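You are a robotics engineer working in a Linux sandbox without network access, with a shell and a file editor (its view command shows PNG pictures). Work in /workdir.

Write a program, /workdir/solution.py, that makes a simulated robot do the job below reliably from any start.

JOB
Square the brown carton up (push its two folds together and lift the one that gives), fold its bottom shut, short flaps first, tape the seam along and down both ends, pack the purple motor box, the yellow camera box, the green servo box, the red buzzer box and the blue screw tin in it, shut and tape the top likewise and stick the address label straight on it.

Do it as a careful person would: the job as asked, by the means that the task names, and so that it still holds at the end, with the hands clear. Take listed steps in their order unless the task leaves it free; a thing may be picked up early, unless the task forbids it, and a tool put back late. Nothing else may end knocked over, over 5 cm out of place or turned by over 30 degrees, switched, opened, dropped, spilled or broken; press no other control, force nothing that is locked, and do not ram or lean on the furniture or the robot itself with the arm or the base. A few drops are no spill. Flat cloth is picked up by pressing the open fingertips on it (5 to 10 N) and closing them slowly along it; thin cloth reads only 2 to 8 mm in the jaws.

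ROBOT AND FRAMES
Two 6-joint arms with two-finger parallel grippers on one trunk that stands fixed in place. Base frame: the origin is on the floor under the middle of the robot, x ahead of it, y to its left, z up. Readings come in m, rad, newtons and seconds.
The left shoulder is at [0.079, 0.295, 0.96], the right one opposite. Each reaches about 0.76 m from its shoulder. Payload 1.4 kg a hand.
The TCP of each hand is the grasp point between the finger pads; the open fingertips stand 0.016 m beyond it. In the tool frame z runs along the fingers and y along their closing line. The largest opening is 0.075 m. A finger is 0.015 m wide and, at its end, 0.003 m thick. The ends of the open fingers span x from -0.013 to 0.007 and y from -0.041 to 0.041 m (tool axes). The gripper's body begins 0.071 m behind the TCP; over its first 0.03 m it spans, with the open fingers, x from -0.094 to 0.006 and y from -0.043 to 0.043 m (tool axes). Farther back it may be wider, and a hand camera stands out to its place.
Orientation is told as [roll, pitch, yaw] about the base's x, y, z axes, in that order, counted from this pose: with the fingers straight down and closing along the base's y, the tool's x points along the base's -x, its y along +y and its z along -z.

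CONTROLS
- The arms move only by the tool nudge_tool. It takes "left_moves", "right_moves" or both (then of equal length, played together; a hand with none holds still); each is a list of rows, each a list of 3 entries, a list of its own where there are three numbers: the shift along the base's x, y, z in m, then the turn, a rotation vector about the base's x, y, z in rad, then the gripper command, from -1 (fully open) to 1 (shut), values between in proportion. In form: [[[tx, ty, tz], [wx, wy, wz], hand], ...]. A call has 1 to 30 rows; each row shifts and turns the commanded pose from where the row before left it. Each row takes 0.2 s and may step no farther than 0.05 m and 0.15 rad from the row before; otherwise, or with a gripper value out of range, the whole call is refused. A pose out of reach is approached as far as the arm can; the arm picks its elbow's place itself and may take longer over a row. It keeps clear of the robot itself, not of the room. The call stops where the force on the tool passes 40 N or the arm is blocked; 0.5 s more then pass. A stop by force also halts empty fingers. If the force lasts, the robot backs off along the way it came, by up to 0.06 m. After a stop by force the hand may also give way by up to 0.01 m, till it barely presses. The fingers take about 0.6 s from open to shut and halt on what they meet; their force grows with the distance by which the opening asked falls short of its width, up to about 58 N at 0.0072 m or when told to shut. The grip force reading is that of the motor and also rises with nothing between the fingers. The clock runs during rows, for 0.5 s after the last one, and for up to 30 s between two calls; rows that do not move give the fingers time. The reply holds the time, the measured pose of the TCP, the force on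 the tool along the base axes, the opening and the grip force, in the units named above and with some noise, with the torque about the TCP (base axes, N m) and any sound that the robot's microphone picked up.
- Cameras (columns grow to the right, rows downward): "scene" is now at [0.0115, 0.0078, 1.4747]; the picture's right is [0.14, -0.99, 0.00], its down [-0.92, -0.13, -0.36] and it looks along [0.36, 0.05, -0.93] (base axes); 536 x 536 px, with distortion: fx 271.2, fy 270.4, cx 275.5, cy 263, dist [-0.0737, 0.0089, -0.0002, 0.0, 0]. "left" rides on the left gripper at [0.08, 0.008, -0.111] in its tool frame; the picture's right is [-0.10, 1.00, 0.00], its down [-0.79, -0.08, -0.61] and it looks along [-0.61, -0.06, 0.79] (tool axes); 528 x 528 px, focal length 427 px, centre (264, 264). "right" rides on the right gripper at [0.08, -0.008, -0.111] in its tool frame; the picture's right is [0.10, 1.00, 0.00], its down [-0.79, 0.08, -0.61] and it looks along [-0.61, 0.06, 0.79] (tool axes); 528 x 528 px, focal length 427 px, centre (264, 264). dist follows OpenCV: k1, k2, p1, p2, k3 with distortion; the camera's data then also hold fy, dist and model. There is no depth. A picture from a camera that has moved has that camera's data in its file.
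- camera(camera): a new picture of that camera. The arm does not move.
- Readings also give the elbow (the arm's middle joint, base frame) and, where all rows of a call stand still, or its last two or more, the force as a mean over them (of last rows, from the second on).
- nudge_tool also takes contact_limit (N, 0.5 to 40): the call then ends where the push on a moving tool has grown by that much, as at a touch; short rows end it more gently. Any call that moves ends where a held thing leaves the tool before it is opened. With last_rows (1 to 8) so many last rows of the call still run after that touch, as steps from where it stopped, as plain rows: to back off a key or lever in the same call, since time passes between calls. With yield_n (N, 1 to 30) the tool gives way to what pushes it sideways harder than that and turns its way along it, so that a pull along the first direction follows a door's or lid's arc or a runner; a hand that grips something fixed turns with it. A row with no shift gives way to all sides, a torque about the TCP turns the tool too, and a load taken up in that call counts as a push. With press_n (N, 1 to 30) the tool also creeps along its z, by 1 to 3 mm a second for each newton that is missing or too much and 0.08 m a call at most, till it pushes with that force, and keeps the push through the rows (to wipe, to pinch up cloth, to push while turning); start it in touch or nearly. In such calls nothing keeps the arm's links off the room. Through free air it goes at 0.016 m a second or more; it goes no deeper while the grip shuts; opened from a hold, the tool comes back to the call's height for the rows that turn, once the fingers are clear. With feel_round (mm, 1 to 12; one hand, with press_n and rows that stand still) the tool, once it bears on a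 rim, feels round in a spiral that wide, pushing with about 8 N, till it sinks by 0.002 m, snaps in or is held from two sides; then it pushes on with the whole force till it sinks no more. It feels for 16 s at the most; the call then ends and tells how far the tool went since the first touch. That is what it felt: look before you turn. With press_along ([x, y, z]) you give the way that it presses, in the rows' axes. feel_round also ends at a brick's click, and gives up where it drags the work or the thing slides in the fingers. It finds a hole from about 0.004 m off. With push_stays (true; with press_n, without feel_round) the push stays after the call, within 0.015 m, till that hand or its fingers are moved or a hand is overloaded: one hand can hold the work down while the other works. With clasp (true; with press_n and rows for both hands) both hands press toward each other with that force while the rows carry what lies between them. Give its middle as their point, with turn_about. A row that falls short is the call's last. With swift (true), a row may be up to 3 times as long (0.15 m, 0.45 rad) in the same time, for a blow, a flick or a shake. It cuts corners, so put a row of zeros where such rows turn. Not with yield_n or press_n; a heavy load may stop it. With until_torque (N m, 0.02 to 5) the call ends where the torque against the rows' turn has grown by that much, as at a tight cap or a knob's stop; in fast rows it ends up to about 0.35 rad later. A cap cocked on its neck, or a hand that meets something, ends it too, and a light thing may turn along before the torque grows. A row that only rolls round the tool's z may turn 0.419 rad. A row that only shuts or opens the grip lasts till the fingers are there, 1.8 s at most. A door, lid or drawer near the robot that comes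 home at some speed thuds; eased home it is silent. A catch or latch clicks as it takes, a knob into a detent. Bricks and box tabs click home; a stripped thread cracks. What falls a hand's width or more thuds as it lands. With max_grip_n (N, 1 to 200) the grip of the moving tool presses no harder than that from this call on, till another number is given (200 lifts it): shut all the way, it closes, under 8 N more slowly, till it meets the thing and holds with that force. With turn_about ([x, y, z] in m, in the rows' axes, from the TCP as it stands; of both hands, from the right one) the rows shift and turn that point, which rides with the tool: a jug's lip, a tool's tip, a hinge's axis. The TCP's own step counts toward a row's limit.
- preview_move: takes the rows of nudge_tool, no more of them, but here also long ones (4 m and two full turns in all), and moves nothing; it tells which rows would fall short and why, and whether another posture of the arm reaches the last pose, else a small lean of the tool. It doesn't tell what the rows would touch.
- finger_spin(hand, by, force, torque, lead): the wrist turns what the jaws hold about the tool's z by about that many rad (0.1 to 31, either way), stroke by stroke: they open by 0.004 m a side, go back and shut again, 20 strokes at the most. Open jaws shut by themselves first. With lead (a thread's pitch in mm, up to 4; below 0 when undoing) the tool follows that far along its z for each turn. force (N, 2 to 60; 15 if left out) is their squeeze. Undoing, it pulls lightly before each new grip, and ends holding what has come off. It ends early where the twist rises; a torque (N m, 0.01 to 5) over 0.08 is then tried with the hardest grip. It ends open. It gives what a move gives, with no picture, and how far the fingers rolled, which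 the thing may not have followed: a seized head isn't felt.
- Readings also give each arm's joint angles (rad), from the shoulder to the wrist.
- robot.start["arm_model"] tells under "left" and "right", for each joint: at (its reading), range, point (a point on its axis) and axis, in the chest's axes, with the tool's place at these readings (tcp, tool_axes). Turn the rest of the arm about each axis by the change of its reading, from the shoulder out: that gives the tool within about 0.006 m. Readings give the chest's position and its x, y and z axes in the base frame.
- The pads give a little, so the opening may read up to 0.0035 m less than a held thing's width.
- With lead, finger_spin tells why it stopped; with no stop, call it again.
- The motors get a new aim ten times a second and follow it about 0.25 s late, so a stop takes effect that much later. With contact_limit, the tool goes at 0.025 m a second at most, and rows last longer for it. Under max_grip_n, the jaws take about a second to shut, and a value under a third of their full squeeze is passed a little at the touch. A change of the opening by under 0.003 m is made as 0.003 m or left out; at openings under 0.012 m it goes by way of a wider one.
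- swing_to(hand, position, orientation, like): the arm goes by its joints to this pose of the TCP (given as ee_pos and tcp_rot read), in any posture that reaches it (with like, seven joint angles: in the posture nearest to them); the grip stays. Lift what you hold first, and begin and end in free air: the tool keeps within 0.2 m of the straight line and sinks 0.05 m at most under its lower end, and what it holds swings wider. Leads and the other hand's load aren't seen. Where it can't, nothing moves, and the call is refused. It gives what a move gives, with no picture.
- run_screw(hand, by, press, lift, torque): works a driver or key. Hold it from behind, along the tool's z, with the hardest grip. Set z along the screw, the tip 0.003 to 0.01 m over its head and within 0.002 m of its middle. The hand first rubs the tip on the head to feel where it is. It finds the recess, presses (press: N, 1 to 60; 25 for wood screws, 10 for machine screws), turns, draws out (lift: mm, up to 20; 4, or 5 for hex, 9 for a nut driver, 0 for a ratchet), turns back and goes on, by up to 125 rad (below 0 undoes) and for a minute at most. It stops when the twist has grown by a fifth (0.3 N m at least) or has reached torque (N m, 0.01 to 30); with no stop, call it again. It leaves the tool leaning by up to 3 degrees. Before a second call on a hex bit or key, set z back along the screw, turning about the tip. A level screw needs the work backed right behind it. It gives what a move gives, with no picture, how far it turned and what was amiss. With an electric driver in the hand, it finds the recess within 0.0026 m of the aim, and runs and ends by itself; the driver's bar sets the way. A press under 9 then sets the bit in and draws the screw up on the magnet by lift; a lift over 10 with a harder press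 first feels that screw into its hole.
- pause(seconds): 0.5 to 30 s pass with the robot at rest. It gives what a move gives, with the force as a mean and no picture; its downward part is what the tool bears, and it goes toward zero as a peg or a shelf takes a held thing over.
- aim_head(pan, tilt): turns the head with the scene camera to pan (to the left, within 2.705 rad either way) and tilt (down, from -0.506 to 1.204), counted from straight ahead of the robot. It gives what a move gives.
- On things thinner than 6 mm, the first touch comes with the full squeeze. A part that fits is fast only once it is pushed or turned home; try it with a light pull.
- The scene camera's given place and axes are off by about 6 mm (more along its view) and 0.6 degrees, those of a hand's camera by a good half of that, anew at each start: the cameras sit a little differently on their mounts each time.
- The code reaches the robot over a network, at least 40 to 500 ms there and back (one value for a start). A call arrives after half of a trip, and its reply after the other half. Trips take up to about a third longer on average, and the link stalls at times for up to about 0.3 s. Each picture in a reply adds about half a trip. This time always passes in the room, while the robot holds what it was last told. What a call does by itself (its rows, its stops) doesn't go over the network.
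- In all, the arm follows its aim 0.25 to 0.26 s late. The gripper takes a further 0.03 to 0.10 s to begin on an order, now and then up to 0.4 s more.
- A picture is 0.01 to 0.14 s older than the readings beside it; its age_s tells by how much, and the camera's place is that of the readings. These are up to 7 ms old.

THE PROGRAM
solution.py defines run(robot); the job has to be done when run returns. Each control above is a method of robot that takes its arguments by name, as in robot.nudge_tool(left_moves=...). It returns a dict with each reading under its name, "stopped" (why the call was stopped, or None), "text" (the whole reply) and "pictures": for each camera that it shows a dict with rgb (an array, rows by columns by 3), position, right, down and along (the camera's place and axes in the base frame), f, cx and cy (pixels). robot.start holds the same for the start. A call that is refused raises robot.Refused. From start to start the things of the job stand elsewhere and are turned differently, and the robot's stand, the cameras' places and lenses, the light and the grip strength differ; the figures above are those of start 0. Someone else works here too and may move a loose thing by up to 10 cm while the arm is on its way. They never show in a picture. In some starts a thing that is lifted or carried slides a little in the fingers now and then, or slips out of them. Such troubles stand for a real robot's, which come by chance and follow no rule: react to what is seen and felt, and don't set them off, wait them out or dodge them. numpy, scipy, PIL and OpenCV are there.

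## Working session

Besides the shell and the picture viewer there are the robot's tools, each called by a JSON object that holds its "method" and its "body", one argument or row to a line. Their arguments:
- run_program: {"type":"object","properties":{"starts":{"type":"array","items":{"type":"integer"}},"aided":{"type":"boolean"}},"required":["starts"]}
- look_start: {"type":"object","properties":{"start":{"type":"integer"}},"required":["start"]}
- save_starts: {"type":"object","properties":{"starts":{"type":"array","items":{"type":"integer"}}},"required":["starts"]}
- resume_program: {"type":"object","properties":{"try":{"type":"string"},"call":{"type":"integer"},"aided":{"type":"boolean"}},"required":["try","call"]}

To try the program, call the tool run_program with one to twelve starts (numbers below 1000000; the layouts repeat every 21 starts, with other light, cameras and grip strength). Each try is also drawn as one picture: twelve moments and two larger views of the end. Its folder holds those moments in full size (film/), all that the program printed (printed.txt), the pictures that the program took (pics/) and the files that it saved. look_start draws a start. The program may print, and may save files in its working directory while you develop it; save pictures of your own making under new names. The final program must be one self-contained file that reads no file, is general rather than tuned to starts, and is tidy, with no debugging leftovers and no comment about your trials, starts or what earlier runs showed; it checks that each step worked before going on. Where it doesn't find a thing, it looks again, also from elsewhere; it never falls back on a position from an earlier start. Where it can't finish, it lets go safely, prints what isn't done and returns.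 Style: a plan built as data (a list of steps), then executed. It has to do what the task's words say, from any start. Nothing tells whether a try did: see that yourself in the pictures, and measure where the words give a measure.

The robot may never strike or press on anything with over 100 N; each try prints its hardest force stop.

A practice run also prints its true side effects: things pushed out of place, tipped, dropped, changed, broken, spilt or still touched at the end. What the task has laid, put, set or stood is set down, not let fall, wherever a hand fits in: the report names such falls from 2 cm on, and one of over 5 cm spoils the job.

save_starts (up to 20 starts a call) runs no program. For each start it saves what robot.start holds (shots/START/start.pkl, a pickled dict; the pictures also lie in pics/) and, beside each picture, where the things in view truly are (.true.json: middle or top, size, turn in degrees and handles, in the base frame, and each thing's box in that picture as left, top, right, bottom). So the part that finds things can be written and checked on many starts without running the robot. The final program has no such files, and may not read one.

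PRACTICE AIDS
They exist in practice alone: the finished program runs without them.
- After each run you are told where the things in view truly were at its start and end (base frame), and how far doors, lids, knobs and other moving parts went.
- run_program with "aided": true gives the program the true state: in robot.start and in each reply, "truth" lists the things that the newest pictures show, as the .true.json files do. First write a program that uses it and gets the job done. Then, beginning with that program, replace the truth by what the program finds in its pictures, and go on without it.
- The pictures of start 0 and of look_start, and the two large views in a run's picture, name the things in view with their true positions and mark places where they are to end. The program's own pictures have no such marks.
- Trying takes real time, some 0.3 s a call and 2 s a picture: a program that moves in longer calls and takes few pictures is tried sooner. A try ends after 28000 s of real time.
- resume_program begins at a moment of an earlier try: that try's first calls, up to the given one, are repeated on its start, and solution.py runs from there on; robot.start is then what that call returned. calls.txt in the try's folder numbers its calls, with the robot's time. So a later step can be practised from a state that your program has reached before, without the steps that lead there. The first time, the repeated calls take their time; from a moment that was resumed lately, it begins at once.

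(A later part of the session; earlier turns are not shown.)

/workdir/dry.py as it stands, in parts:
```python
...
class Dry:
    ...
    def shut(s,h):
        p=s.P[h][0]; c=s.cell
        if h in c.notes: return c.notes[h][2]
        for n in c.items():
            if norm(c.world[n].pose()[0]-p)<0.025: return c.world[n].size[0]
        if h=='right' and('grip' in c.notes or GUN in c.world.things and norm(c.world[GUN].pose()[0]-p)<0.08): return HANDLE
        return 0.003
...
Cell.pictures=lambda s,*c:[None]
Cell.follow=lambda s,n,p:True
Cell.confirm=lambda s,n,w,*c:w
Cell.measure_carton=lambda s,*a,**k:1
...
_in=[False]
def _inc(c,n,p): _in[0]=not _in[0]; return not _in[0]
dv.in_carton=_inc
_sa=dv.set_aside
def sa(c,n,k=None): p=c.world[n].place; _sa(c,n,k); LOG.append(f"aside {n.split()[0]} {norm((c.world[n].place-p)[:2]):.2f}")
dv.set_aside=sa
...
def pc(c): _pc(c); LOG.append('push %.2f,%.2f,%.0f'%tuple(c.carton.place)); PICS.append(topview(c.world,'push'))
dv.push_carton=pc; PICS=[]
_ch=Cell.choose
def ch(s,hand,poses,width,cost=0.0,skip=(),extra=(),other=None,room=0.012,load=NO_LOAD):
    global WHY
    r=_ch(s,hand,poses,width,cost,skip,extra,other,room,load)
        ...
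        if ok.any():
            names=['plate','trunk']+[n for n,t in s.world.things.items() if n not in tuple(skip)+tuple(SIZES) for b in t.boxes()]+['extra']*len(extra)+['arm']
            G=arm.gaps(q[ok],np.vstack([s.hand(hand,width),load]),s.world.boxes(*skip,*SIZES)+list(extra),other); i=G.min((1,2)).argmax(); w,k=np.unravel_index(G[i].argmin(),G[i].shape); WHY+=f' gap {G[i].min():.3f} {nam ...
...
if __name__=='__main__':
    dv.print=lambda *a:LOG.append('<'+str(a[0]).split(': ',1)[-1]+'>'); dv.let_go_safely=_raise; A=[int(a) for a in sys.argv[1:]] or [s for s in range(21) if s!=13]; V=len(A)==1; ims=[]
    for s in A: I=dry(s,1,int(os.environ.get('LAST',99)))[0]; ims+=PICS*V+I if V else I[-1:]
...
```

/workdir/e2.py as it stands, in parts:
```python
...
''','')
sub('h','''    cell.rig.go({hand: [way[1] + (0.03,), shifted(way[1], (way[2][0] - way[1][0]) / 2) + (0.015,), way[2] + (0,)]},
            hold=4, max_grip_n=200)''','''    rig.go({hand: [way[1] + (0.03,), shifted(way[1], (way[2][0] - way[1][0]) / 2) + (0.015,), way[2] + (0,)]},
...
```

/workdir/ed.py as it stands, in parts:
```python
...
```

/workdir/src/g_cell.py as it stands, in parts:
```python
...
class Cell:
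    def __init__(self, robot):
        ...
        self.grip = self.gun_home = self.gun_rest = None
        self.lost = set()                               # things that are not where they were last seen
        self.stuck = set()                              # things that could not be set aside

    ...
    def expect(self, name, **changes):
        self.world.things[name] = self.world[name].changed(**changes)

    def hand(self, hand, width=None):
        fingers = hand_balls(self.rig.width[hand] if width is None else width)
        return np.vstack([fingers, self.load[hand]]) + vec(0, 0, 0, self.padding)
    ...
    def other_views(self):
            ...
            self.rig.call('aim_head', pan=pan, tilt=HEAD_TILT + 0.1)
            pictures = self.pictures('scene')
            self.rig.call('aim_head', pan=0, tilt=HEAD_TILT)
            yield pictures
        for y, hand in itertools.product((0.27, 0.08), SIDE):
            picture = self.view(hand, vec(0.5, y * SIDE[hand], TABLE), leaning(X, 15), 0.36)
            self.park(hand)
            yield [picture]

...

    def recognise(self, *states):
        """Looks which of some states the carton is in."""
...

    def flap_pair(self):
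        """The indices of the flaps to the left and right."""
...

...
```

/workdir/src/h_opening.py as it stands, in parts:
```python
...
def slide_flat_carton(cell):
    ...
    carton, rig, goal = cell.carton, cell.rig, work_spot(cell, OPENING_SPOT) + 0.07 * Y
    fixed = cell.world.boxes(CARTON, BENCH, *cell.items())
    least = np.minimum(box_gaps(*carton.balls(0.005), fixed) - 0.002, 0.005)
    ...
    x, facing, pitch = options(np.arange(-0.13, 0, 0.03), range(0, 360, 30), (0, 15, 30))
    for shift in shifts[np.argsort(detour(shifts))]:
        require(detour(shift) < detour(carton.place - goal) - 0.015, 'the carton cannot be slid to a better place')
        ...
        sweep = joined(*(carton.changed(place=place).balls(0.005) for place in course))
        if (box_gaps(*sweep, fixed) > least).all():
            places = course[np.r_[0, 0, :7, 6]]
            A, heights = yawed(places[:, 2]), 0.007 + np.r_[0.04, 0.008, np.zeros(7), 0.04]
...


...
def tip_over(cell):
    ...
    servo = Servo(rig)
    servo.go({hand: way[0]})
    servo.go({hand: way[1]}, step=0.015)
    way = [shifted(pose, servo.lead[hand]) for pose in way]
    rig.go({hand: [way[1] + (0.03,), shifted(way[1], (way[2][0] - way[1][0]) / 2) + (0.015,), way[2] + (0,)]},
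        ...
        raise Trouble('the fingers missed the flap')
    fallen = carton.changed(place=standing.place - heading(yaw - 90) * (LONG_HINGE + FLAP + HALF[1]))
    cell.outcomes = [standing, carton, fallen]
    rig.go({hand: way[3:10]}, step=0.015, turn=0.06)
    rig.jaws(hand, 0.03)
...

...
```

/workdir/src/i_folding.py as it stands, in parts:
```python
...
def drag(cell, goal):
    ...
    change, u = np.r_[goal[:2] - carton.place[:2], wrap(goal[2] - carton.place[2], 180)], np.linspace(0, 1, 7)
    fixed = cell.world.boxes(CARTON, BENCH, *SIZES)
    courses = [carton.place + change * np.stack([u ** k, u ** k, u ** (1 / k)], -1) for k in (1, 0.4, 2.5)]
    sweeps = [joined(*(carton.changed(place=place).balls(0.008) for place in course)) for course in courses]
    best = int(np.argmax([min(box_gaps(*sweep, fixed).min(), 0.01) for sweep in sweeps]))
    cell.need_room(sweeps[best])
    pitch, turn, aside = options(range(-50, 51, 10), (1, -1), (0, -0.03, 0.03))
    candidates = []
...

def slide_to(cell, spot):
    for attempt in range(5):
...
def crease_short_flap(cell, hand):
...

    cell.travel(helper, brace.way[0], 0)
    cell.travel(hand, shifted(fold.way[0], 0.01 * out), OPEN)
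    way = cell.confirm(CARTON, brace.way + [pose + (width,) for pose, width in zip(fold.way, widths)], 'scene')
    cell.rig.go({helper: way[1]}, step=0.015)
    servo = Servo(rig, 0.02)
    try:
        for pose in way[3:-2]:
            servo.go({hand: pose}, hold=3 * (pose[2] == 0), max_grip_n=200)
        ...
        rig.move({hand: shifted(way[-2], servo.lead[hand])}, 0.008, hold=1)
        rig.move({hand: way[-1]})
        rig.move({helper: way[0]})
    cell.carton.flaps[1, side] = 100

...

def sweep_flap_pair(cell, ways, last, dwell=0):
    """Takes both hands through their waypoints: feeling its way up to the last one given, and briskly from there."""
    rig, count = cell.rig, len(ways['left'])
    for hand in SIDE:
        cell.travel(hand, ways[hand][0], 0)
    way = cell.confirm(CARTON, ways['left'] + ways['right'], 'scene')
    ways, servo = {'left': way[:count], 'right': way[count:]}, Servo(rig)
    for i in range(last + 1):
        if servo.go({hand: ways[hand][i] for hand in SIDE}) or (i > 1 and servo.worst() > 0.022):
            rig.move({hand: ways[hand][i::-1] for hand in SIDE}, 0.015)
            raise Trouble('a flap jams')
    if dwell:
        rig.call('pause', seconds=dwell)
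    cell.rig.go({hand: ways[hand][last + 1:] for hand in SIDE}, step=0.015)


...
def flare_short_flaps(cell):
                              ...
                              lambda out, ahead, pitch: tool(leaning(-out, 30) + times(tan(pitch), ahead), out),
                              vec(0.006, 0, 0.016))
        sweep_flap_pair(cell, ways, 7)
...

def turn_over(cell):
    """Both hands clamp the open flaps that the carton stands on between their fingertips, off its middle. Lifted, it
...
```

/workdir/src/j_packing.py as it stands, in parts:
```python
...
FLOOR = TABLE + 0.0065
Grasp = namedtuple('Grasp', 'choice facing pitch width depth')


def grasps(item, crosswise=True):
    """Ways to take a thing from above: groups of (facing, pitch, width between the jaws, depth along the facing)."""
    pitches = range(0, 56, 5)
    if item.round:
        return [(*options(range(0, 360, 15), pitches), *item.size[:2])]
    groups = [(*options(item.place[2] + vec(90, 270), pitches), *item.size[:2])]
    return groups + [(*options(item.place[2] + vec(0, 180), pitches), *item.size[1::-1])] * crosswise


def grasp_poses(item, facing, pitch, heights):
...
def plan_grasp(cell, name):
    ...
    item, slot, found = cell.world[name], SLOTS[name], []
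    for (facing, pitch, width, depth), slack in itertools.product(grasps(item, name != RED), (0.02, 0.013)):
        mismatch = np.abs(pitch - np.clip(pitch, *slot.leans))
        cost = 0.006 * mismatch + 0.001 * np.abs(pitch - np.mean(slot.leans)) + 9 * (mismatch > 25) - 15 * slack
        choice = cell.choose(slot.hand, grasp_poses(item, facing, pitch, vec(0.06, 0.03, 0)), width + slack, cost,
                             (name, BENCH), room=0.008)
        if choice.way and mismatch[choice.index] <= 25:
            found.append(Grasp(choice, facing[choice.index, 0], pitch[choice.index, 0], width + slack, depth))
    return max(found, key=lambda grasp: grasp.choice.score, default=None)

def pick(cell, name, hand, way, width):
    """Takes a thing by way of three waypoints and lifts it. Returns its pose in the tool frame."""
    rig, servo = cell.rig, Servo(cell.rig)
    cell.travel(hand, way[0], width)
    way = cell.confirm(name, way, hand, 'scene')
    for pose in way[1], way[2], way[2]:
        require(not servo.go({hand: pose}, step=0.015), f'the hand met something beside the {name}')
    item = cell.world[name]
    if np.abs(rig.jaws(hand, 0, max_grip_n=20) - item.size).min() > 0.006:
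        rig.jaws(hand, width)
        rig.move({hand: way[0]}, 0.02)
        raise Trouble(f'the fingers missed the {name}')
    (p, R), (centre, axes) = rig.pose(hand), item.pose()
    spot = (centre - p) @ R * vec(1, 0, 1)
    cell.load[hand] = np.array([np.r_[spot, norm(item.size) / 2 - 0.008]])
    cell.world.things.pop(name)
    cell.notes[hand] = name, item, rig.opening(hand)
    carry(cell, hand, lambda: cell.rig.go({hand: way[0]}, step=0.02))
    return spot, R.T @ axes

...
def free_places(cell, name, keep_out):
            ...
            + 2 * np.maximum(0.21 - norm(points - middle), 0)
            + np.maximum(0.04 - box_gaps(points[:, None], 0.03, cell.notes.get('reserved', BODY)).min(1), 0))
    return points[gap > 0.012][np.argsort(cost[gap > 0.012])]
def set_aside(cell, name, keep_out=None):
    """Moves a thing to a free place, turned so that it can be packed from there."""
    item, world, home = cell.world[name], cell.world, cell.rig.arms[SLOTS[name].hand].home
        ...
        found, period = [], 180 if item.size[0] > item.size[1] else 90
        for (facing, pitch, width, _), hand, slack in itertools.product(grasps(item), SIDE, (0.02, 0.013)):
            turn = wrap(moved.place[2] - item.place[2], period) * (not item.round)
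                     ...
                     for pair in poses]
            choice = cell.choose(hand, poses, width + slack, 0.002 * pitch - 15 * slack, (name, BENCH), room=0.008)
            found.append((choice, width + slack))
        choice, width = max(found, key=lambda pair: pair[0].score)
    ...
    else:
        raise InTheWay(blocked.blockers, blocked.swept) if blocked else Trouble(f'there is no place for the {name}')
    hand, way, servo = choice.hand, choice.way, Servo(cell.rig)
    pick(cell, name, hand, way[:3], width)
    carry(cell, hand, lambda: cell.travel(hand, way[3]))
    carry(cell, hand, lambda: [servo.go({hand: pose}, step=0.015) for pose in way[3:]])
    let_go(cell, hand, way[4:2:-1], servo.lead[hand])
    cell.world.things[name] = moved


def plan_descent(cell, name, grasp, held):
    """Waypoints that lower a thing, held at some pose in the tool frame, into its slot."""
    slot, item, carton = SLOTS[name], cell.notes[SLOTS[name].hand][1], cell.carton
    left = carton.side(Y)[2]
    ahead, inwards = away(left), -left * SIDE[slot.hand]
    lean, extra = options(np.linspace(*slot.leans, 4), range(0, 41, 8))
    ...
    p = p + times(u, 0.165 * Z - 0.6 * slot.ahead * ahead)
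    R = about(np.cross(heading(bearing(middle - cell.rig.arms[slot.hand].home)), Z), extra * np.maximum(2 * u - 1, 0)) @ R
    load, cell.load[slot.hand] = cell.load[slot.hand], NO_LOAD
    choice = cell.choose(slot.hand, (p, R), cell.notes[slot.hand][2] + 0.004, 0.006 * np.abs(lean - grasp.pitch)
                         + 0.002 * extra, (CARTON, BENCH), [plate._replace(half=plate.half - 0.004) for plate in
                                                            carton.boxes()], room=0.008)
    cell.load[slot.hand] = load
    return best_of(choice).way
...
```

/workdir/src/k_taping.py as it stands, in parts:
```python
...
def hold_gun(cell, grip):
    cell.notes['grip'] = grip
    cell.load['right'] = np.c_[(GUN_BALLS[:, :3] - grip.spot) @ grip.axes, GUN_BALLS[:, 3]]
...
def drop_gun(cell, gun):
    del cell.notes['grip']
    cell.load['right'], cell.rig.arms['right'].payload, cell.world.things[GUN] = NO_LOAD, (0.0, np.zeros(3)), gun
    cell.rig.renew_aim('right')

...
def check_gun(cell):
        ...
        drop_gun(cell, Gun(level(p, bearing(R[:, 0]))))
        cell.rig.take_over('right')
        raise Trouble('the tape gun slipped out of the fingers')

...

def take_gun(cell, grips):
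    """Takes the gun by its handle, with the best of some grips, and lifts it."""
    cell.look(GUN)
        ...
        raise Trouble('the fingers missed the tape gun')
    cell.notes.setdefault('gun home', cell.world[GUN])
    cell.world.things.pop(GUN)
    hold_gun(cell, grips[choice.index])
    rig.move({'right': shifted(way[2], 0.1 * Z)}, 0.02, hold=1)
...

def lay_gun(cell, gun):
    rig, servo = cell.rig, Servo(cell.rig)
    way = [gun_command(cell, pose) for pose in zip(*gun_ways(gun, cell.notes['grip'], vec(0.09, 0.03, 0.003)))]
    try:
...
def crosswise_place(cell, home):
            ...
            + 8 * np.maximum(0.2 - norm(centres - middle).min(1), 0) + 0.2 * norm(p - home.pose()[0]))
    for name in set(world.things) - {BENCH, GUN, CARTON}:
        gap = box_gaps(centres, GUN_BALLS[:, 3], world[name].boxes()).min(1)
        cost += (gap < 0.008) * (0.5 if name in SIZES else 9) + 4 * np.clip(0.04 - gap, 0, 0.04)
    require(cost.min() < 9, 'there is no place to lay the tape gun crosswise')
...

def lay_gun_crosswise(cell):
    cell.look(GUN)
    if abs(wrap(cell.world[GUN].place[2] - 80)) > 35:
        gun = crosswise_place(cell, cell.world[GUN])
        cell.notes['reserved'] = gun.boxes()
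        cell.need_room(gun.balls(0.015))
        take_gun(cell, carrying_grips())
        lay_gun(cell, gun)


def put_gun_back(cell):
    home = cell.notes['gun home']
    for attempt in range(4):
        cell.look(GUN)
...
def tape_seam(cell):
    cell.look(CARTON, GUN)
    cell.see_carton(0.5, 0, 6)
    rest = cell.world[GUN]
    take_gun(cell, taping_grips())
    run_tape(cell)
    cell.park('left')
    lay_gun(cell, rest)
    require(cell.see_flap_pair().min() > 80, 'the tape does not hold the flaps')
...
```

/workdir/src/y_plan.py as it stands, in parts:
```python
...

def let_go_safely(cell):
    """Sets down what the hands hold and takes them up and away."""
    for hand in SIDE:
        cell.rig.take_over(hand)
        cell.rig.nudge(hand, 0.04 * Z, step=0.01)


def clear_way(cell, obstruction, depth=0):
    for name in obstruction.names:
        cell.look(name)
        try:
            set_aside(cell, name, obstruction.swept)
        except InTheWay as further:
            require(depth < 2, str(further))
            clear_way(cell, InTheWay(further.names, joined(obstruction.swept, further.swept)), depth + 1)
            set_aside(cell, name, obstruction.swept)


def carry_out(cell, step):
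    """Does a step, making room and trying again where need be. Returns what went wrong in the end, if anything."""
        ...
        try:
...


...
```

```bash
cd /workdir && cat > e3.py <<'EOF'
from ed import *
import re,glob
sub('h','''    fallen = carton.changed(place=standing.place - heading(yaw - 90) * (LONG_HINGE + FLAP + HALF[1]))
    cell.outcomes = [standing, carton, fallen]
''','''    cell.outcomes = [standing, carton]
''')
sub('g','''        self.lost = set()  ''','''        self.outcomes = []                              # the states that the carton may have got into
        self.lost = set()  ''')
sub('g','''        pictures = self.pictures('scene')
        for name in [name for name in self.world.things if name not in (BENCH, BOARD)]:
''','''        pictures = self.pictures('scene')
        if self.outcomes:
            states = [self.world.refine(CARTON, state, pictures, 3)[0] for state in self.outcomes]
            self.world.things[CARTON] = max(states, key=lambda state: agreement(state.solids(), pictures[0]))
            self.outcomes = []
        for name in [name for name in self.world.things if name not in (BENCH, BOARD)]:
''')
s=open(glob.glob('src/g*')[0]).read(); a=s.index('    def recognise'); b=s.index('    def flap_pair'); open(glob.glob('src/g*')[0],'w').write(s[:a]+s[b:])
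sub('g','''        self.world.things[name] = self.world[name].changed(**changes)
''','''        self.world.things[name] = self.world[name].changed(**changes)
        if 'place' in changes:
            self.stuck.clear()
''')
# ---- folding
sub('i','fixed = cell.world.boxes(CARTON, BENCH, *SIZES)','fixed = cell.world.boxes(CARTON, BENCH, *cell.items())')
sub('i','''    courses = [carton.place + change * np.stack([u ** k, u ** k, u ** (1 / k)], -1) for k in (1, 0.4, 2.5)]
''','''    courses = [carton.place + change * np.stack([u ** k, u ** k, u ** (1 / k)], -1) for k in (1, 0.4, 2.5)]
''')
sub('i','''    cell.need_room(sweeps[best])
''','''    cell.need_room(sweeps[best], joined(*(carton.changed(place=place).surroundings(0.024) for place in courses[best])))
''')
sub('i','''    servo.go({hand: way[0]})
    servo.go({hand: way[1]}, step=0.015)
    if caught''','''    servo.follow(hand, way[:2])
    if caught''')
sub('h','''    servo.go({hand: way[0]})
    servo.go({hand: way[1]}, step=0.015)
''','''    servo.follow(hand, way[:2])
''')
sub('i','''    cell.travel(helper, brace.way[0], 0)
    cell.travel(hand, shifted(fold.way[0], 0.01 * out), OPEN)
    way = cell.confirm(CARTON, brace.way + [pose + (width,) for pose, width in zip(fold.way, widths)], 'scene')
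    cell.rig.go({helper: way[1]}, step=0.015)
    servo = Servo(rig, 0.02)
    try:
        for pose in way[3:-2]:''','''    way = [shifted(fold.way[0], 0.01 * out)] + [pose + (width,) for pose, width in zip(fold.way[1:], widths[1:])]
    (beside, against), way = cell.approach_carton({helper: brace.way, hand: way}, (0, OPEN)).values()
    rig.go({helper: against}, step=0.015)
    servo = Servo(rig, 0.02)
    try:
        for pose in way[1:-2]:''')
sub('i','''        rig.move({hand: way[-1]})
        rig.move({helper: way[0]})
''','''        rig.move({hand: way[-1]})
        rig.move({helper: beside})
''')
setdef('i','sweep_flap_pair','''
def sweep_flap_pair(cell, ways, last, dwell=0):
    """Takes both hands through their waypoints: feeling its way up to the last one given, and briskly from there."""
    rig, ways, servo = cell.rig, cell.approach_carton(ways, (0, 0)), Servo(cell.rig)
    for i in range(last + 1):
        try:
            servo.go({hand: ways[hand][i] for hand in SIDE})
            require(i < 2 or servo.worst() < 0.022, 'a flap jams')
        except Trouble:
            rig.move({hand: ways[hand][i::-1] for hand in SIDE}, 0.015)
            raise
    if dwell:
        rig.call('pause', seconds=dwell)
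    rig.go({hand: ways[hand][last + 1:] for hand in SIDE}, step=0.015)
''')
sub('i','''                              vec(0.006, 0, 0.016))''','''                              CORNER)''')
setdef('i','turn_over','''
def swing_over(cell):
    """Both hands clamp the open flaps that the carton stands on between their fingertips, off its middle. Lifted, it
    swings over about that line, and is set down on its taped end."""
    carton, rig, left = cell.carton, cell.rig, cell.carton.side(Y)[2]
    ahead, pivot = away(left), vec(0.04, 0, -0.088)
    turns = vec(0, 5, 10, 20, 30, 40, 50, 60, 70, 80, 90, 100, 110, 120, 131, 140, 150, 155, 160, 165, 170, 175, 180)
    swing = about(-Y, turns)
    rise = np.maximum(*(apply(swing, pivot + vec(HALF[0], 0, z))[:, 2] for z in (LONG_HINGE + FLAP, 0.001 - HALF[2])))
    rise += np.interp(turns, (131, 150, 155), (0, 0.015, 0))
    forth = apply(swing, pivot + 0.012 * Z)[:, 0] + np.interp(turns, (0, 90, 140, 165), (0, 0.02, 0.03, -0.01))
    line = level(carton.place, TABLE) + times(forth, ahead) + times(rise, Z)
    line = np.vstack([line[0] + 0.02 * Z, line[0], line, line[-1], line[-1] + 0.05 * Z])
    gaps = np.r_[0.025, 0.008, np.zeros(len(turns)), 0.03, 0.035]
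    cell.need_room(joined(carton.balls(0.006), carton.changed(place=carton.place + 0.025 * ahead).balls(0.006)))
    ways, (pitch, lean) = {}, options((40, 30, 50), (35, 28))
    for hand in SIDE:
        out, cost = left * SIDE[hand], 0.005 * np.abs(pitch - 40) - 0.01 * lean
        R = tool(leaning(-out, lean) + times(tan(pitch), ahead), -ahead)
        poses = at(line + times(HALF[1] + 0.002 + gaps, out), R, CORNER)
        ways[hand] = best_of(cell.choose(hand, poses, 0, cost, (CARTON,), room=0.008)).way
    ways, servo = cell.approach_carton(ways, (0, 0)), Servo(rig, 0.02)
    servo.go({hand: ways[hand][1] for hand in SIDE})
    servo.lead = {hand: lead / 2 for hand, lead in servo.lead.items()}
    for stage in np.split(np.arange(2, len(turns) + 2), (1, 3, 5, 7, 9, 11, 13, 15, 17, 19, 21, 22)):
        servo.press({hand: [ways[hand][i] for i in stage] for hand in SIDE},
                    {hand: 7 * SIDE[hand] * left for hand in SIDE}, CORNER)
    rig.go({hand: ways[hand][-2:] for hand in SIDE}, step=0.008)
    cell.expect(CARTON, place=carton.place + ahead * (forth[-1] + pivot[0]), flaps=np.array([[90.0] * 4, [0.0] * 4]))


def turn_over(cell):
    cell.look(CARTON)
    if cell.carton.flaps[1, 0] > 80:
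        swing_over(cell)
    cell.see_carton(3, 1, 6)
''')
# ---- packing
sub('j',"Grasp = namedtuple('Grasp', 'choice facing pitch width depth')","""Grasp = namedtuple('Grasp', 'choice pitch width')
Held = namedtuple('Held', 'name item width pose way')   # its pose in the tool frame, and the way it was taken by""")
setdef('j','grasps','''
def grasps(item, crosswise=True):
    """Ways to take a thing from above: groups of (facing, pitch, width between the jaws)."""
    pitches = range(0, 56, 5)
    if item.round:
        return [(*options(range(0, 360, 15), pitches), item.size[0])]
    groups = [(*options(item.place[2] + vec(90, 270), pitches), item.size[0])]
    return groups + [(*options(item.place[2] + vec(0, 180), pitches), item.size[1])] * crosswise
''')
sub('j','for (facing, pitch, width, depth), slack in','for (facing, pitch, width), slack in')
sub('j','Grasp(choice, facing[choice.index, 0], pitch[choice.index, 0], width + slack, depth)','Grasp(choice, pitch[choice.index, 0], width + slack)')
setdef('j','pick','''
def pick(cell, name, hand, way, width):
    """Takes a thing by way of three waypoints and lifts it."""
    rig = cell.rig
    cell.travel(hand, way[0], width)
    way = cell.confirm(name, way, hand, 'scene')
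    Servo(rig).follow(hand, [way[1], way[2], way[2]])
    item = cell.world[name]
    if np.abs(rig.jaws(hand, 0, max_grip_n=20) - item.size).min() > 0.006:
        rig.jaws(hand, width)
        rig.move({hand: way[0]}, 0.02)
        raise Trouble(f'the fingers missed the {name}')
    (p, R), (centre, axes) = rig.pose(hand), cell.world.things.pop(name).pose()
    spot = (centre - p) @ R * vec(1, 0, 1)
    cell.load[hand] = np.array([np.r_[spot, norm(item.size) / 2 - 0.008]])
    cell.held[hand] = Held(name, item, rig.opening(hand), (spot, R.T @ axes), way)
    with carrying(cell, hand):
        rig.go({hand: way[0]}, step=0.02)
''')
setdef('j','carry','''
@contextlib.contextmanager
def carrying(cell, hand):
    """Watches over the thing in a hand. If it gets lost on the way, it has to be looked for afresh."""
    held = cell.held[hand]
    try:
        yield
    finally:
        if cell.rig.opening(hand) < held.width - 0.008:
            cell.load[hand], cell.world.things[held.name] = NO_LOAD, cell.held.pop(hand).item
            cell.lost.add(held.name)
            raise Trouble(f'the {held.name} slipped out of the fingers')
''')
setdef('j','let_go','''
def set_down(cell, hand, way):
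    """Lowers the thing in a hand along some waypoints, opens the jaws a little and comes back the same way."""
    servo = Servo(cell.rig)
    with carrying(cell, hand):
        cell.travel(hand, way[0])
        for pose in way:
            servo.go({hand: pose}, step=0.015)
            require(cell.rig.opening(hand) > cell.held[hand].width - 0.008, 'the hand is empty')
    cell.rig.jaws(hand, cell.held.pop(hand).width + 0.012)
    cell.load[hand] = NO_LOAD
    cell.rig.go({hand: [shifted(pose, servo.lead[hand]) for pose in way[-2::-1]]}, step=0.02)
''')
sub('j',"box_gaps(points[:, None], 0.03, cell.notes.get('reserved', BODY)).min(1), 0))","box_gaps(points[:, None], 0.03, (cell.gun_rest or world[GUN]).boxes()).min(1), 0))")
sub('j','''    """Moves a thing to a free place, turned so that it can be packed from there."""''','''    """Moves a thing to a free place, turned so that it can be packed from there. Returns whether there was a way."""''')
sub('j','for (facing, pitch, width, _), hand, slack in','for (facing, pitch, width), hand, slack in')
sub('j','''    else:
        raise InTheWay(blocked.blockers, blocked.swept) if blocked else Trouble(f'there is no place for the {name}')
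    hand, way, servo = choice.hand, choice.way, Servo(cell.rig)
    pick(cell, name, hand, way[:3], width)
    carry(cell, hand, lambda: cell.travel(hand, way[3]))
    carry(cell, hand, lambda: [servo.go({hand: pose}, step=0.015) for pose in way[3:]])
    let_go(cell, hand, way[4:2:-1], servo.lead[hand])
    cell.world.things[name] = moved
''','''    else:
        if blocked:
            raise InTheWay(blocked.blockers, blocked.swept)
        return False
    pick(cell, name, choice.hand, choice.way[:3], width)
    set_down(cell, choice.hand, choice.way[3:])
    cell.world.things[name] = moved
    return True
''')
sub('j','''def plan_descent(cell, name, grasp, held):
    """Waypoints that lower a thing, held at some pose in the tool frame, into its slot."""
    slot, item, carton = SLOTS[name], cell.notes[SLOTS[name].hand][1], cell.carton
    left = carton.side(Y)[2]
''','''def plan_descent(cell, name, grasp):
    """Waypoints that lower the thing in the hand into its slot."""
    slot, carton = SLOTS[name], cell.carton
    (_, item, width, held, _), left = cell.held[slot.hand], carton.side(Y)[2]
''')
sub('j','''    R = about(np.cross(heading(bearing(middle - cell.rig.arms[slot.hand].home)), Z), extra * np.maximum(2 * u - 1, 0)) @ R
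    load, cell.load[slot.hand] = cell.load[slot.hand], NO_LOAD
    choice = cell.choose(slot.hand, (p, R), cell.notes[slot.hand][2] + 0.004, 0.006 * np.abs(lean - grasp.pitch)
                         + 0.002 * extra, (CARTON, BENCH), [plate._replace(half=plate.half - 0.004) for plate in
                                                            carton.boxes()], room=0.008)
''','''    outwards = heading(bearing(middle - cell.rig.arms[slot.hand].home))
    R = about(np.cross(outwards, Z), extra * np.maximum(2 * u - 1, 0)) @ R
    walls = [plate._replace(half=plate.half - 0.004) for plate in carton.boxes()]
    load, cell.load[slot.hand] = cell.load[slot.hand], NO_LOAD
    choice = cell.choose(slot.hand, (p, R), width + 0.004, 0.006 * np.abs(lean - grasp.pitch) + 0.002 * extra,
                         (CARTON, BENCH), walls, room=0.008)
''')
setdef('j','pack','''
def make_graspable(cell, name):
    """Sets a thing down where the packing hand can take it; if it stands too near the carton, that goes away first."""
    if not set_aside(cell, name):
        carton = cell.carton
        drag(cell, carton.place + 0.06 * unit(level(carton.place - cell.world[name].place)))
        cell.look(CARTON, name)
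        require(set_aside(cell, name, carton.surroundings(0.03)), f'the {name} cannot be taken')
    cell.look(name)


def is_packed(cell, name, closely):
    """Looks for a thing in the carton: with the head, and closely with a hand as well."""
    cell.park()
    if in_carton(cell, name, cell.pictures('scene')):
        return True
    views = (cell.view(hand, cell.carton.pose()[0], 0.1 * X - 0.25 * SIDE[hand] * Y - Z, 0.3) for hand in SIDE)
    return closely and any(in_carton(cell, name, [view]) for view in views)


def pack(cell, name):
    hand = SLOTS[name].hand
    cell.look(CARTON)
    if not is_packed(cell, name, name in cell.lost):
        cell.look(name)
        if not plan_grasp(cell, name):
            make_graspable(cell, name)
        slide_to(cell, PACKING_SPOT, 2)
        require(grasp := plan_grasp(cell, name), f'the {name} cannot be taken')
        item = cell.world[name]
        pick(cell, name, hand, best_of(grasp.choice).way, grasp.width)
        set_down(cell, hand, plan_descent(cell, name, grasp))
        if not in_carton(cell, name, cell.pictures(hand, 'scene')) and not is_packed(cell, name, True):
            cell.world.things[name] = item
            cell.lost.add(name)
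            raise Trouble(f'the {name} is not in the carton')
    cell.world.things.pop(name, None)
    cell.lost.discard(name)
''')
setdef('i','slide_to','''
def slide_to(cell, spot, slack=1):
    for slack in slack + np.arange(5) / 4:
        cell.look(CARTON)
        cell.see_carton(skew=2, flaps=4)
        error = (goal := work_spot(cell, spot)) - cell.carton.place
        if norm(error[:2]) < 0.014 * slack and abs(wrap(error[2], 180)) < 4 * slack:
            return
        drag(cell, goal)
    raise Trouble('the carton does not get to its place')
''')
# ---- taping
f=glob.glob('src/k*')[0]; s=open(f).read()
s=s.replace("    del cell.notes['grip']\n    cell.load['right'], cell.rig.arms['right'].payload, cell.world.things[GUN] = NO_LOAD, (0.0, np.zeros(3)), gun\n","    cell.grip, cell.load['right'], cell.world.things[GUN] = None, NO_LOAD, gun\n    cell.rig.arms['right'].payload = 0.0, np.zeros(3)\n")
s=s.replace("cell.notes['grip']","cell.grip").replace("        cell.rig.take_over('right')\n","        cell.lost.add(GUN)\n")
s=s.replace("""    cell.notes.setdefault('gun home', cell.world[GUN])
    cell.world.things.pop(GUN)
""","""    gun = cell.world.things.pop(GUN)
    cell.gun_home, cell.gun_rest = cell.gun_home or gun, rest or gun
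""")
s=s.replace('''def take_gun(cell, grips):
    """Takes the gun by its handle, with the best of some grips, and lifts it."""''','''def take_gun(cell, grips, rest=None):
    """Takes the gun by its handle, with the best of some grips. It is to be laid down at rest, or where it was."""''')
s=s.replace("""    for pose in way[1], way[2], way[2]:
        servo.go({'right': pose}, step=0.02)
""","""    servo.follow('right', [way[1], way[2], way[2]], 0.02)
""")
s=s.replace("""def lay_gun(cell, gun):
    rig, servo = cell.rig, Servo(cell.rig)
""","""def lay_gun(cell):
    rig, servo, gun = cell.rig, Servo(cell.rig), cell.gun_rest
""")
s=s.replace("""        gun = crosswise_place(cell, cell.world[GUN])
        cell.notes['reserved'] = gun.boxes()
        cell.need_room(gun.balls(0.015))
        take_gun(cell, carrying_grips())
        lay_gun(cell, gun)
""","""        cell.gun_rest = crosswise_place(cell, cell.gun_home or cell.world[GUN])
        cell.need_room(cell.gun_rest.balls(0.015))
        take_gun(cell, carrying_grips(), cell.gun_rest)
        lay_gun(cell)
""")
s=s.replace("""    home = cell.notes['gun home']
""","""    home = cell.gun_home
""").replace("""        take_gun(cell, carrying_grips())
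        lay_gun(cell, home)
""","""        take_gun(cell, carrying_grips(), home)
        lay_gun(cell)
""")
s=s.replace("""    cell.look(CARTON, GUN)
    cell.see_carton(0.5, 0, 6)
    rest = cell.world[GUN]
""","""    lay_gun_crosswise(cell)
    cell.look(CARTON)
    cell.see_carton(0.5, 0, 6)
""").replace("lay_gun(cell, rest)","lay_gun(cell)")
s=s.replace("""    for name in set(world.things) - {BENCH, GUN, CARTON}:
        gap = box_gaps(centres, GUN_BALLS[:, 3], world[name].boxes()).min(1)
        cost += (gap < 0.008) * (0.5 if name in SIZES else 9)""","""    cost += 9 * (box_gaps(centres, GUN_BALLS[:, 3], [world[BENCH].neighbour()])[:, 0] < 0.005)
    for name in set(world.things) - {BENCH, GUN, CARTON}:
        gap = box_gaps(centres, GUN_BALLS[:, 3], world[name].boxes()).min(1)
        cost += (gap < 0.008) * (0.5 if name in cell.items() else 9)""")
open(f,'w').write(s)
# ---- plan
setdef('y','let_go_safely','''
def let_go_safely(cell):
    """Takes the hands up and away from the work, and sets down what they hold."""
    rig = cell.rig
    for hand in SIDE:
        if rig.width[hand] == 0 and rig.opening(hand) > 0.001 and not len(cell.load[hand]):
            rig.jaws(hand, 0.03)
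        if not cell.parked(hand):
            rig.nudge(hand, 0.04 * Z, step=0.01)
    try:
        for hand, held in list(cell.held.items()):
            set_down(cell, hand, held.way)
            cell.world.things[held.name] = held.item
        if cell.grip:
            cell.park('left')
            lay_gun(cell)
        cell.park()
    except Trouble as trouble:
        print(f'Letting go: {trouble}')
''')
f=glob.glob('src/y*')[0]; s=open(f).read(); a=s.index('def clear_way'); b=s.index('def run(')
s=s[:a]+'''def carry_out(cell, step):
    """Does a step, making room and trying again where need be. Returns what went wrong in the end, if anything."""
    failures, pending = [], {}                          # pending: things to set aside, with the space to keep out of
    for _ in range(16):
        try:
            for name in reversed(list(pending)):
                cell.look(name)
                if not set_aside(cell, name, pending[name]):
                    cell.stuck.add(name)
                del pending[name]
            step.action(cell, *step.arguments)
            cell.stuck.clear()
            return None
        except InTheWay as trouble:
            further = {name: joined(trouble.swept, *pending.values()) for name in trouble.names if name not in pending}
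            if not further:
                cell.stuck.add(pending.popitem()[0])
            pending.update(further)
        except Trouble as trouble:
            print(f'{step.text}: {trouble}')
            failures += [trouble] * (not isinstance(trouble, Moved))
            let_go_safely(cell)
            if len(failures) == 4:
                break
    return str(failures[-1] if failures else 'there is no room')


'''+s[b:]; open(f,'w').write(s)
# rig shorthand
for f in sorted(glob.glob('src/[h-l]*')):
    s=open(f).read(); parts=re.split(r'(?=^def |^class )',s,flags=re.M)
    for i,p in enumerate(parts):
        if p.startswith('def') and re.search(r'^    (\w+, )*rig(, \w+)* = ',p,re.M):
            m=re.search(r'^    (\w+, )*rig(, \w+)* = .*\n',p,re.M); parts[i]=p[:m.end()]+p[m.end():].replace('cell.rig.go','rig.go')
    open(f,'w').write(''.join(parts))
EOF
python e3.py && grep -n "notes\|take_over" src/[g-y]* ; python - <<'EOF'
import re
s=open('/workdir/dry.py').read()
s=s.replace("if h in c.notes: return c.notes[h][2]","if h in c.held: return c.held[h].width").replace("'grip' in c.notes","c.grip").replace("for n in c.items():","for n in [n for n in c.world.things if n in SIZES]:")
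s=s.replace("Cell.follow=lambda s,n,p:True\n","""def _look(s,*n):
    s.park()
    if s.outcomes: s.world.things[CARTON]=s.outcomes[0]; s.outcomes=[]
    if NOISE:
        for k,t in s.world.things.items():
            if k not in(BENCH,BOARD): t.place=t.place+RNG.normal(0,1,3)*(0.0007,0.0007,0.4)
Cell.look=_look; NOISE=int(os.environ.get('NOISE',0)); RNG=np.random.default_rng(NOISE)
_ex=Cell.expect
def ex(s,n,**k):
    if NOISE and 'place' in k: k['place']=k['place']+RNG.normal(0,1,3)*(0.005,0.005,2)
    _ex(s,n,**k)
Cell.expect=ex
""")
s=s.replace("def _inc(c,n,p): _in[0]=not _in[0]; return not _in[0]","def _inc(c,n,p): return n not in c.world.things")
s=s.replace("""def sa(c,n,k=None): p=c.world[n].place; _sa(c,n,k); LOG.append(f"aside {n.split()[0]} {norm((c.world[n].place-p)[:2]):.2f}")""","""def sa(c,n,k=None): p=c.world[n].place; r=_sa(c,n,k); LOG.append(f"{'aside' if r else 'STUCK'} {n.split()[0]} {norm((c.world[n].place-p)[:2]):.2f}"); return r""")
s=s.replace("dv.push_carton=pc; PICS=[]","""dv.push_carton=pc; PICS=[]
_sf=dv.slide_flat_carton
def sf(c): _sf(c); LOG.append('slide %.2f,%.2f,%.0f'%tuple(c.carton.place)); PICS.append(topview(c.world,'slide'))
dv.slide_flat_carton=sf""")
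s=s.replace("for b in t.boxes()]+['extra']","for b in t.boxes()]+['neigh']+['extra']").replace("[s for s in range(21) if s!=13]","range(21)")
open('/workdir/dry.py','w').write(s)
EOF
nproc; (for g in "0 1 2 3 4 5" "6 7 8 9 10" "11 12 13 14 15" "16 17 18 19 20"; do OMP_NUM_THREADS=1 python dry.py $g > "v/dry_${g%% *}.txt" 2>&1 & done; wait); cat v/dry_0.txt v/dry_6.txt v/dry_11.txt v/dry_16.txt | cut -c1-420
```

```text
2
0 624s/39s [1] aside blue 0.05, aside green 0.14, push 0.48,0.05,88 [2] aside yellow 0.13 [13] STUCK red 0.00, STUCK red 0.00, <the red buzzer box cannot be taken> FAIL @pack:2165/make_graspable:2146/require:34
1 320s/13s [1] aside blue 0.06, push 0.52,0.06,90 [8] <no pose in take_gun right m0.31@0/3 q[-0.44  0.91  1.18  0.99  1.23  1.75] n2/2 gap -0.003 neigh@2> FAIL @tape_seam:2493/take_gun:2263/bo:80
2 1028s/36s [1] aside yellow 0.10, aside yellow 0.30, aside blue 0.02, push 0.48,0.05,91
3 992s/33s [1] aside yellow 0.13, aside green 0.09, push 0.53,0.02,90
4 231s/7s [8] <no pose in take_gun right m0.31@0/3 q[-0.44  0.91  1.18  0.99  1.23  1.75] n2/2 gap -0.003 neigh@2> FAIL @tape_seam:2493/take_gun:2263/bo:80
5 1013s/18s [1] aside blue 0.06, aside blue 0.29, aside green 0.12, STUCK yellow 0.00, push 0.54,0.05,95
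6 358s/14s [1] aside blue 0.05, aside green 0.01, push 0.51,0.05,89 [8] <no pose in take_gun right m0.38@0/3 q[-0.51  0.8   1.39  0.92  1.22  1.68] n2/2 gap -0.011 neigh@2> FAIL @tape_seam:2493/take_gun:2263/bo:80
7 349s/14s [1] aside blue 0.25, aside green 0.08, push 0.53,0.06,92 [8] <no pose in take_gun right m0.31@0/3 q[-0.44  0.91  1.18  0.99  1.23  1.75] n2/2 gap -0.004 neigh@2> FAIL @tape_seam:2493/take_gun:2263/bo:80
8 1004s/39s [1] aside yellow 0.07, aside blue 0.09, push 0.47,-0.02,90
9 386s/20s [1] aside blue 0.08, aside green 0.12, aside yellow 0.05, push 0.48,0.09,86 [8] <no pose in take_gun right m0.25@0/3 q[-0.39  0.69  1.58  0.79  1.23  1.81] n2/2 gap -0.010 neigh@2> FAIL @tape_seam:2493/take_gun:2263/bo:80
10 1006s/38s [1] aside green 0.09, aside yellow 0.05, push 0.50,-0.03,93
11 897s/29s [1] plan_opening:r m0.06
12 1046s/37s [1] aside yellow 0.16, aside blue 0.06, aside green 0.06, aside purple 0.08, push 0.50,-0.00,103
13 428s/20s [1] aside blue 0.19, aside green 0.13, aside yellow 0.16, aside purple 0.05, slide 0.45,0.10,90, push 0.45,0.03,90 [8] <no pose in take_gun right m0.35@0/3 q[-0.48  0.77  1.44  0.88  1.22  1.71] n2/2 gap -0.007 neigh@2> FAIL @tape_seam:2493/take_gun:2263/bo:80
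14 380s/17s [1] aside blue 0.09, aside yellow 0.08, aside purple 0.17, push 0.52,0.08,91 [8] <no pose in take_gun right m0.47@0/3 q[-0.42  0.83  1.3   1.07  1.32  1.34] n2/2 gap -0.004 neigh@2> FAIL @tape_seam:2493/take_gun:2263/bo:80
15 1006s/30s [1] aside yellow 0.08, aside green 0.29, push 0.45,0.04,89
16 271s/11s [1] aside blue 0.15 [8] <no pose in take_gun right m0.34@0/3 q[-0.47  0.95  1.12  1.03  1.23  1.72] n2/2 gap -0.006 neigh@2> FAIL @tape_seam:2493/take_gun:2263/bo:80
17 999s/38s [1] aside yellow 0.06, aside blue 0.08, push 0.50,0.02,89
18 1023s/35s [1] aside yellow 0.08, aside blue 0.05, aside green 0.03, push 0.46,0.01,90
19 115s/5s [1] slide 0.48,0.04,90, aside yellow 0.15, <the carton cannot be pushed to a better place> FAIL @square_up:1668/pc:60/push_carton:1636/require:34
20 1041s/37s [1] aside yellow 0.06, aside blue 0.03, aside green 0.05, push 0.52,0.01,90 [13] aside red 0.05
```

```bash
cd /workdir && cat > e4.py <<'EOF'
from ed import *
sub('k','''    cost += 9 * (box_gaps(centres, GUN_BALLS[:, 3], [world[BENCH].neighbour()])[:, 0] < 0.005)
''','''    for side in (1, -1):
        hands = arm.joints(*hand_on_gun(p, R, gun_grip(side))), cell.hand('right', 0.05)
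        cost += 9 * ~(arm.gaps(*hands, world.boxes(BENCH, GUN, CARTON, *cell.items())).min(1) > 0.012)
''')
EOF
python e4.py; python dry.py 19 | cut -c1-600; cp v/a.png v/b.png; python dry.py 0 | cut -c1-100; python -c "
import cv2,numpy as np
cv2.imwrite('v/a.png',np.vstack([cv2.imread('v/b.png'),cv2.imread('v/a.png')]))"
```

```text
19 115s/3s [1] slide_flat_carton:r m0.38 s0.25, slide 0.48,0.04,90, plan_opening:l m1.05 s0.27, aside yellow 0.15, plan_opening:l m1.05 s0.27, plan_opening:r m0.66 s0.54, <the carton cannot be pushed to a better place> FAIL @square_up:1668/pc:60/push_carton:1636/require:34
0 627s/17s [1] plan_opening:l m0.55 s0.15, plan_opening:r m0.86 s0.29, aside blue 0.05, aside green 
```

View /workdir/v/a.png

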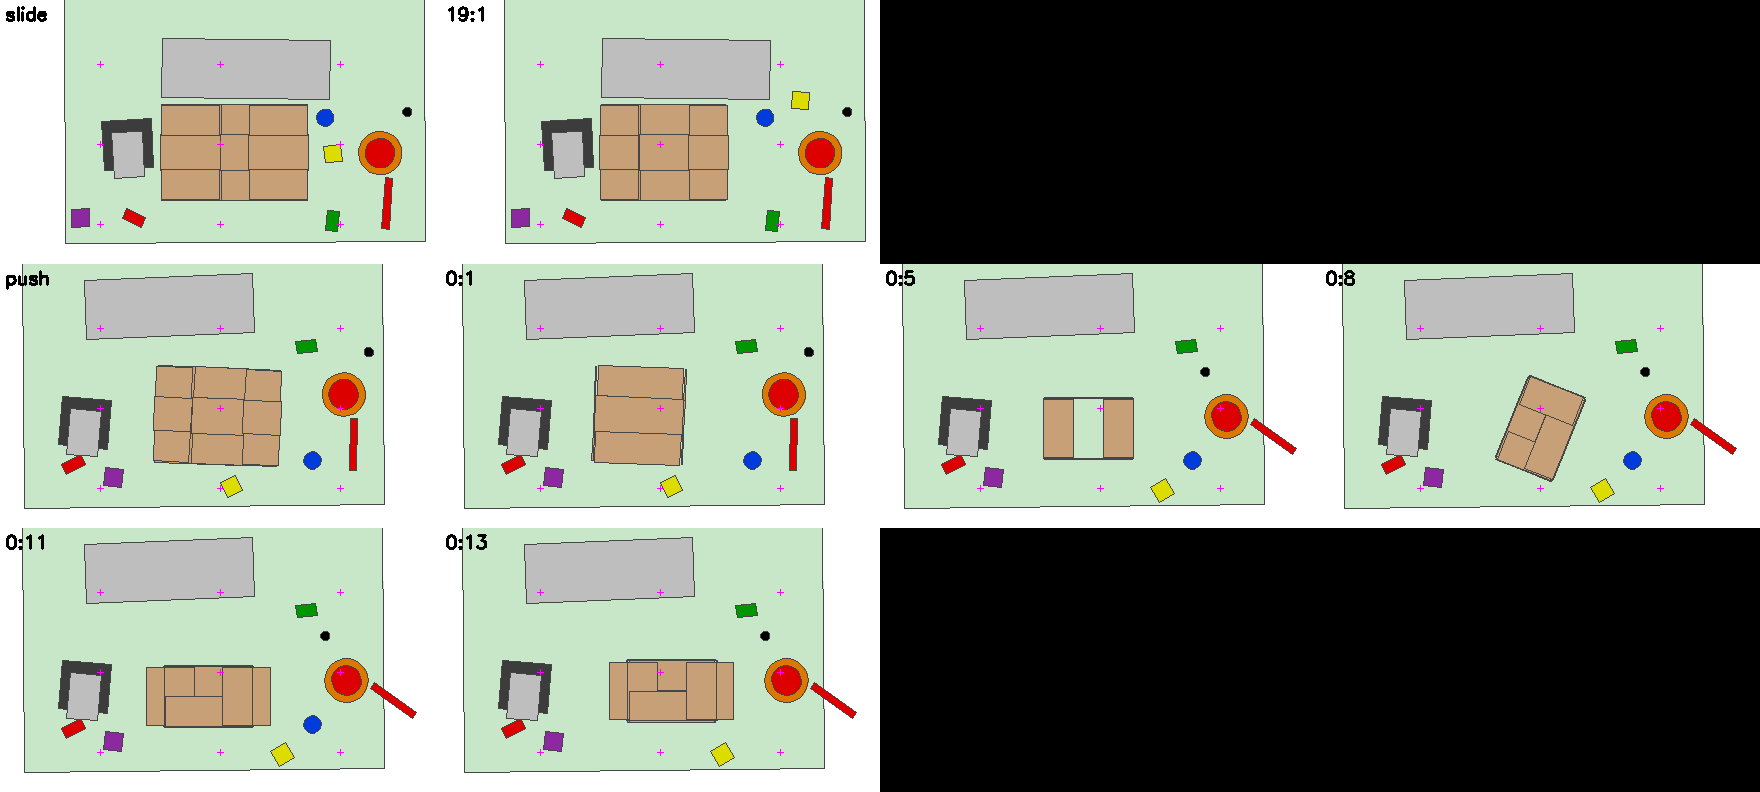

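```bash
cd /workdir && cat > t.py <<'EOF'
from dry import *
for s in range(21):
    r=Dry(); c=Cell(r); r.cell=c; c.world=layout(s); c.padding=0; out=[]
    for name in SIZES:
        it=c.world[name]; res=[]
        for hand in SIDE:
            arm=c.rig.arms[hand]; best=(-1,)
            for facing,pitch,w in grasps(it):
                pitch=pitch-15*(s==0)
                p,R=grasp_poses(it,facing,pitch,vec(0.06,0.03,0)); R=np.broadcast_to(R,p.shape+(3,)); q=arm.joints(p,R); ok=arm.margin(q).min(1)>0.03
                if ok.any():
                    G=arm.gaps(q[ok],c.hand(hand,w+0.013),c.world.boxes(BENCH,CARTON,*SIZES)); g=G.min((1,2)); i=g.argmax()
                    if g[i]>best[0]: best=(round(g[i],4),hand[0],int(facing[ok][i,0]),int(pitch[ok][i,0]),w,np.unravel_index(G[i].argmin(),G[i].shape))
            res.append(best)
        b=max(res)
        if b[0]<0.012: out.append((name,it.place.round(3),b))
    if out: print(s,out)
EOF
python t.py; python -c "
import cv2
cv2.imwrite('v/a.png',cv2.resize(cv2.imread('shots/0/pics/000_scene.png' if __import__('os').path.exists('shots/0/pics/000_scene.png') else 'start0/pics/000_scene.png')[200:360,120:280],None,fx=3,fy=3,interpolation=cv2.INTER_CUBIC))"; cat shots/0/pics/*scene.true.json | python -c "
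import json,sys
T=json.load(sys.stdin); T=T if isinstance(T,list) else T.get('things',T)
for t in T:
    if any(k in t['name'] for k in('label','buzzer')): print({k:v for k,v in t.items() if k in('name','centre','top','size','yaw')})"
```

```text
0 [('red buzzer box', array([  0.36 ,   0.368, 116.   ]), (np.float64(-0.0013), 'l', 116, -15, np.float64(0.028), (np.int64(1), np.int64(8))))]
{'name': 'red buzzer box', 'centre': [0.36, 0.368, 0.753], 'size': [0.052, 0.028, 0.026], 'yaw': 116.0}
{'name': 'address label', 'centre': [0.439, 0.341, 0.815], 'size': [0.076, 0.114, 0.0], 'yaw': -95.0}
{'name': 'label feeder', 'centre': [0.465, 0.338, 0.777], 'size': [0.12, 0.118, 0.075], 'yaw': -95.0}
```

```bash
cd /workdir && cat > e5.py <<'EOF'
from ed import *
setdef('j','grasps','''
def grasps(item, crosswise=True, awkward=False):
    """Ways to take a thing from above: groups of (facing, pitch, offset from its middle, width between the jaws)."""
    pitches = range(-15 * awkward, 56, 5)
    if item.round:
        return [(*options(range(0, 360, 15), pitches, [0]), item.size[0])]
    groups = ((90, 270), *item.size[:2]), ((0, 180), *item.size[1::-1])
    return [(*options(item.place[2] + vec(*turns), pitches, vec(0, 1, -1)[:1 + 2 * awkward] * (depth / 2 - 0.011)), width)
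            for turns, width, depth in groups[:1 + crosswise]]
''')
setdef('j','grasp_poses','''
def grasp_poses(item, facing, pitch, offset, heights):
    point = level(item.place, TABLE + max(item.size[2] - 0.012, 0.02)) + times(offset, heading(facing))
    return point + times(heights, Z), tool(leaning(heading(facing), pitch), -heading(facing))
''')
sub('j','''    for (facing, pitch, width), slack in''','''    for (facing, pitch, offset, width), slack in''')
sub('j','''        choice = cell.choose(slot.hand, grasp_poses(item, facing, pitch, vec(0.06, 0.03, 0)), width + slack, cost,
                             (name, BENCH), room=0.008)
''','''        poses = grasp_poses(item, facing, pitch, offset, vec(0.06, 0.03, 0))
        choice = cell.choose(slot.hand, poses, width + slack, cost, (name, BENCH), room=0.008)
''')
sub('j','''        for (facing, pitch, width), hand, slack in itertools.product(grasps(item), SIDE, (0.02, 0.013)):''','''        for (facing, pitch, offset, width), hand, slack in itertools.product(grasps(item, True, True), SIDE, (0.02, 0.013)):''')
sub('j','''grasp_poses(item, facing, pitch, vec(0.06, 0.03, 0)),
                        grasp_poses(moved, facing + turn, pitch, vec(0.06, 0.02, 0.001)))''','''grasp_poses(item, facing, pitch, offset, vec(0.06, 0.03, 0)),
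                        grasp_poses(moved, facing + turn, pitch, offset, vec(0.06, 0.02, 0.001)))''')
sub('j','''            choice = cell.choose(hand, poses, width + slack, 0.002 * pitch - 15 * slack, (name, BENCH), room=0.008)
''','''            cost = 0.002 * np.abs(pitch) + 12 * np.abs(offset) - 15 * slack
            choice = cell.choose(hand, poses, width + slack, cost, (name, BENCH), room=0.008)
''')
sub('h','''    for shift in shifts[np.argsort(detour(shifts))]:''','''    for shift in shifts[np.argsort(detour(shifts))]:''')
sub('h','''        if (box_gaps(*sweep, fixed) > least).all():
''','''        rim = carton.changed(place=course[-1] + 0.04 * level(heading(course[-1, 2]))).balls(0.005)
        if (box_gaps(*joined(sweep, rim), fixed) > least).all():
''')
EOF
python e5.py; (for g in "0 1 4 6 7" "9 13 14 16 19"; do OMP_NUM_THREADS=1 python dry.py $g > "v/dry_${g%% *}.txt" 2>&1 & done; wait); cat v/dry_0.txt v/dry_9.txt | cut -c1-420
```

```text
0 1052s/20s [1] aside blue 0.05, aside green 0.14, push 0.48,0.05,88 [2] aside yellow 0.13 [13] aside red 0.04
1 971s/17s [1] aside blue 0.06, push 0.52,0.06,90
4 902s/15s [15] aside yellow 0.06
6 1004s/18s [1] aside blue 0.05, aside green 0.01, push 0.51,0.05,89
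7 996s/17s [1] aside blue 0.25, aside green 0.08, push 0.53,0.06,92 [16] pack:l m0.09
9 1056s/20s [1] aside blue 0.08, aside green 0.12, aside yellow 0.05, push 0.48,0.09,86 [5] aside blue 0.05
13 1093s/20s [1] aside blue 0.19, aside green 0.13, aside yellow 0.16, aside purple 0.05, slide 0.45,0.10,90, push 0.45,0.03,90 [5] aside yellow 0.05
14 1044s/21s [1] aside blue 0.09, aside yellow 0.08, aside purple 0.17, push 0.52,0.08,91 [10] aside green 0.17
16 922s/17s [1] aside blue 0.15
19 1016s/21s [1] aside blue 0.10, aside yellow 0.12, slide 0.48,-0.00,90, push 0.48,-0.02,90
```

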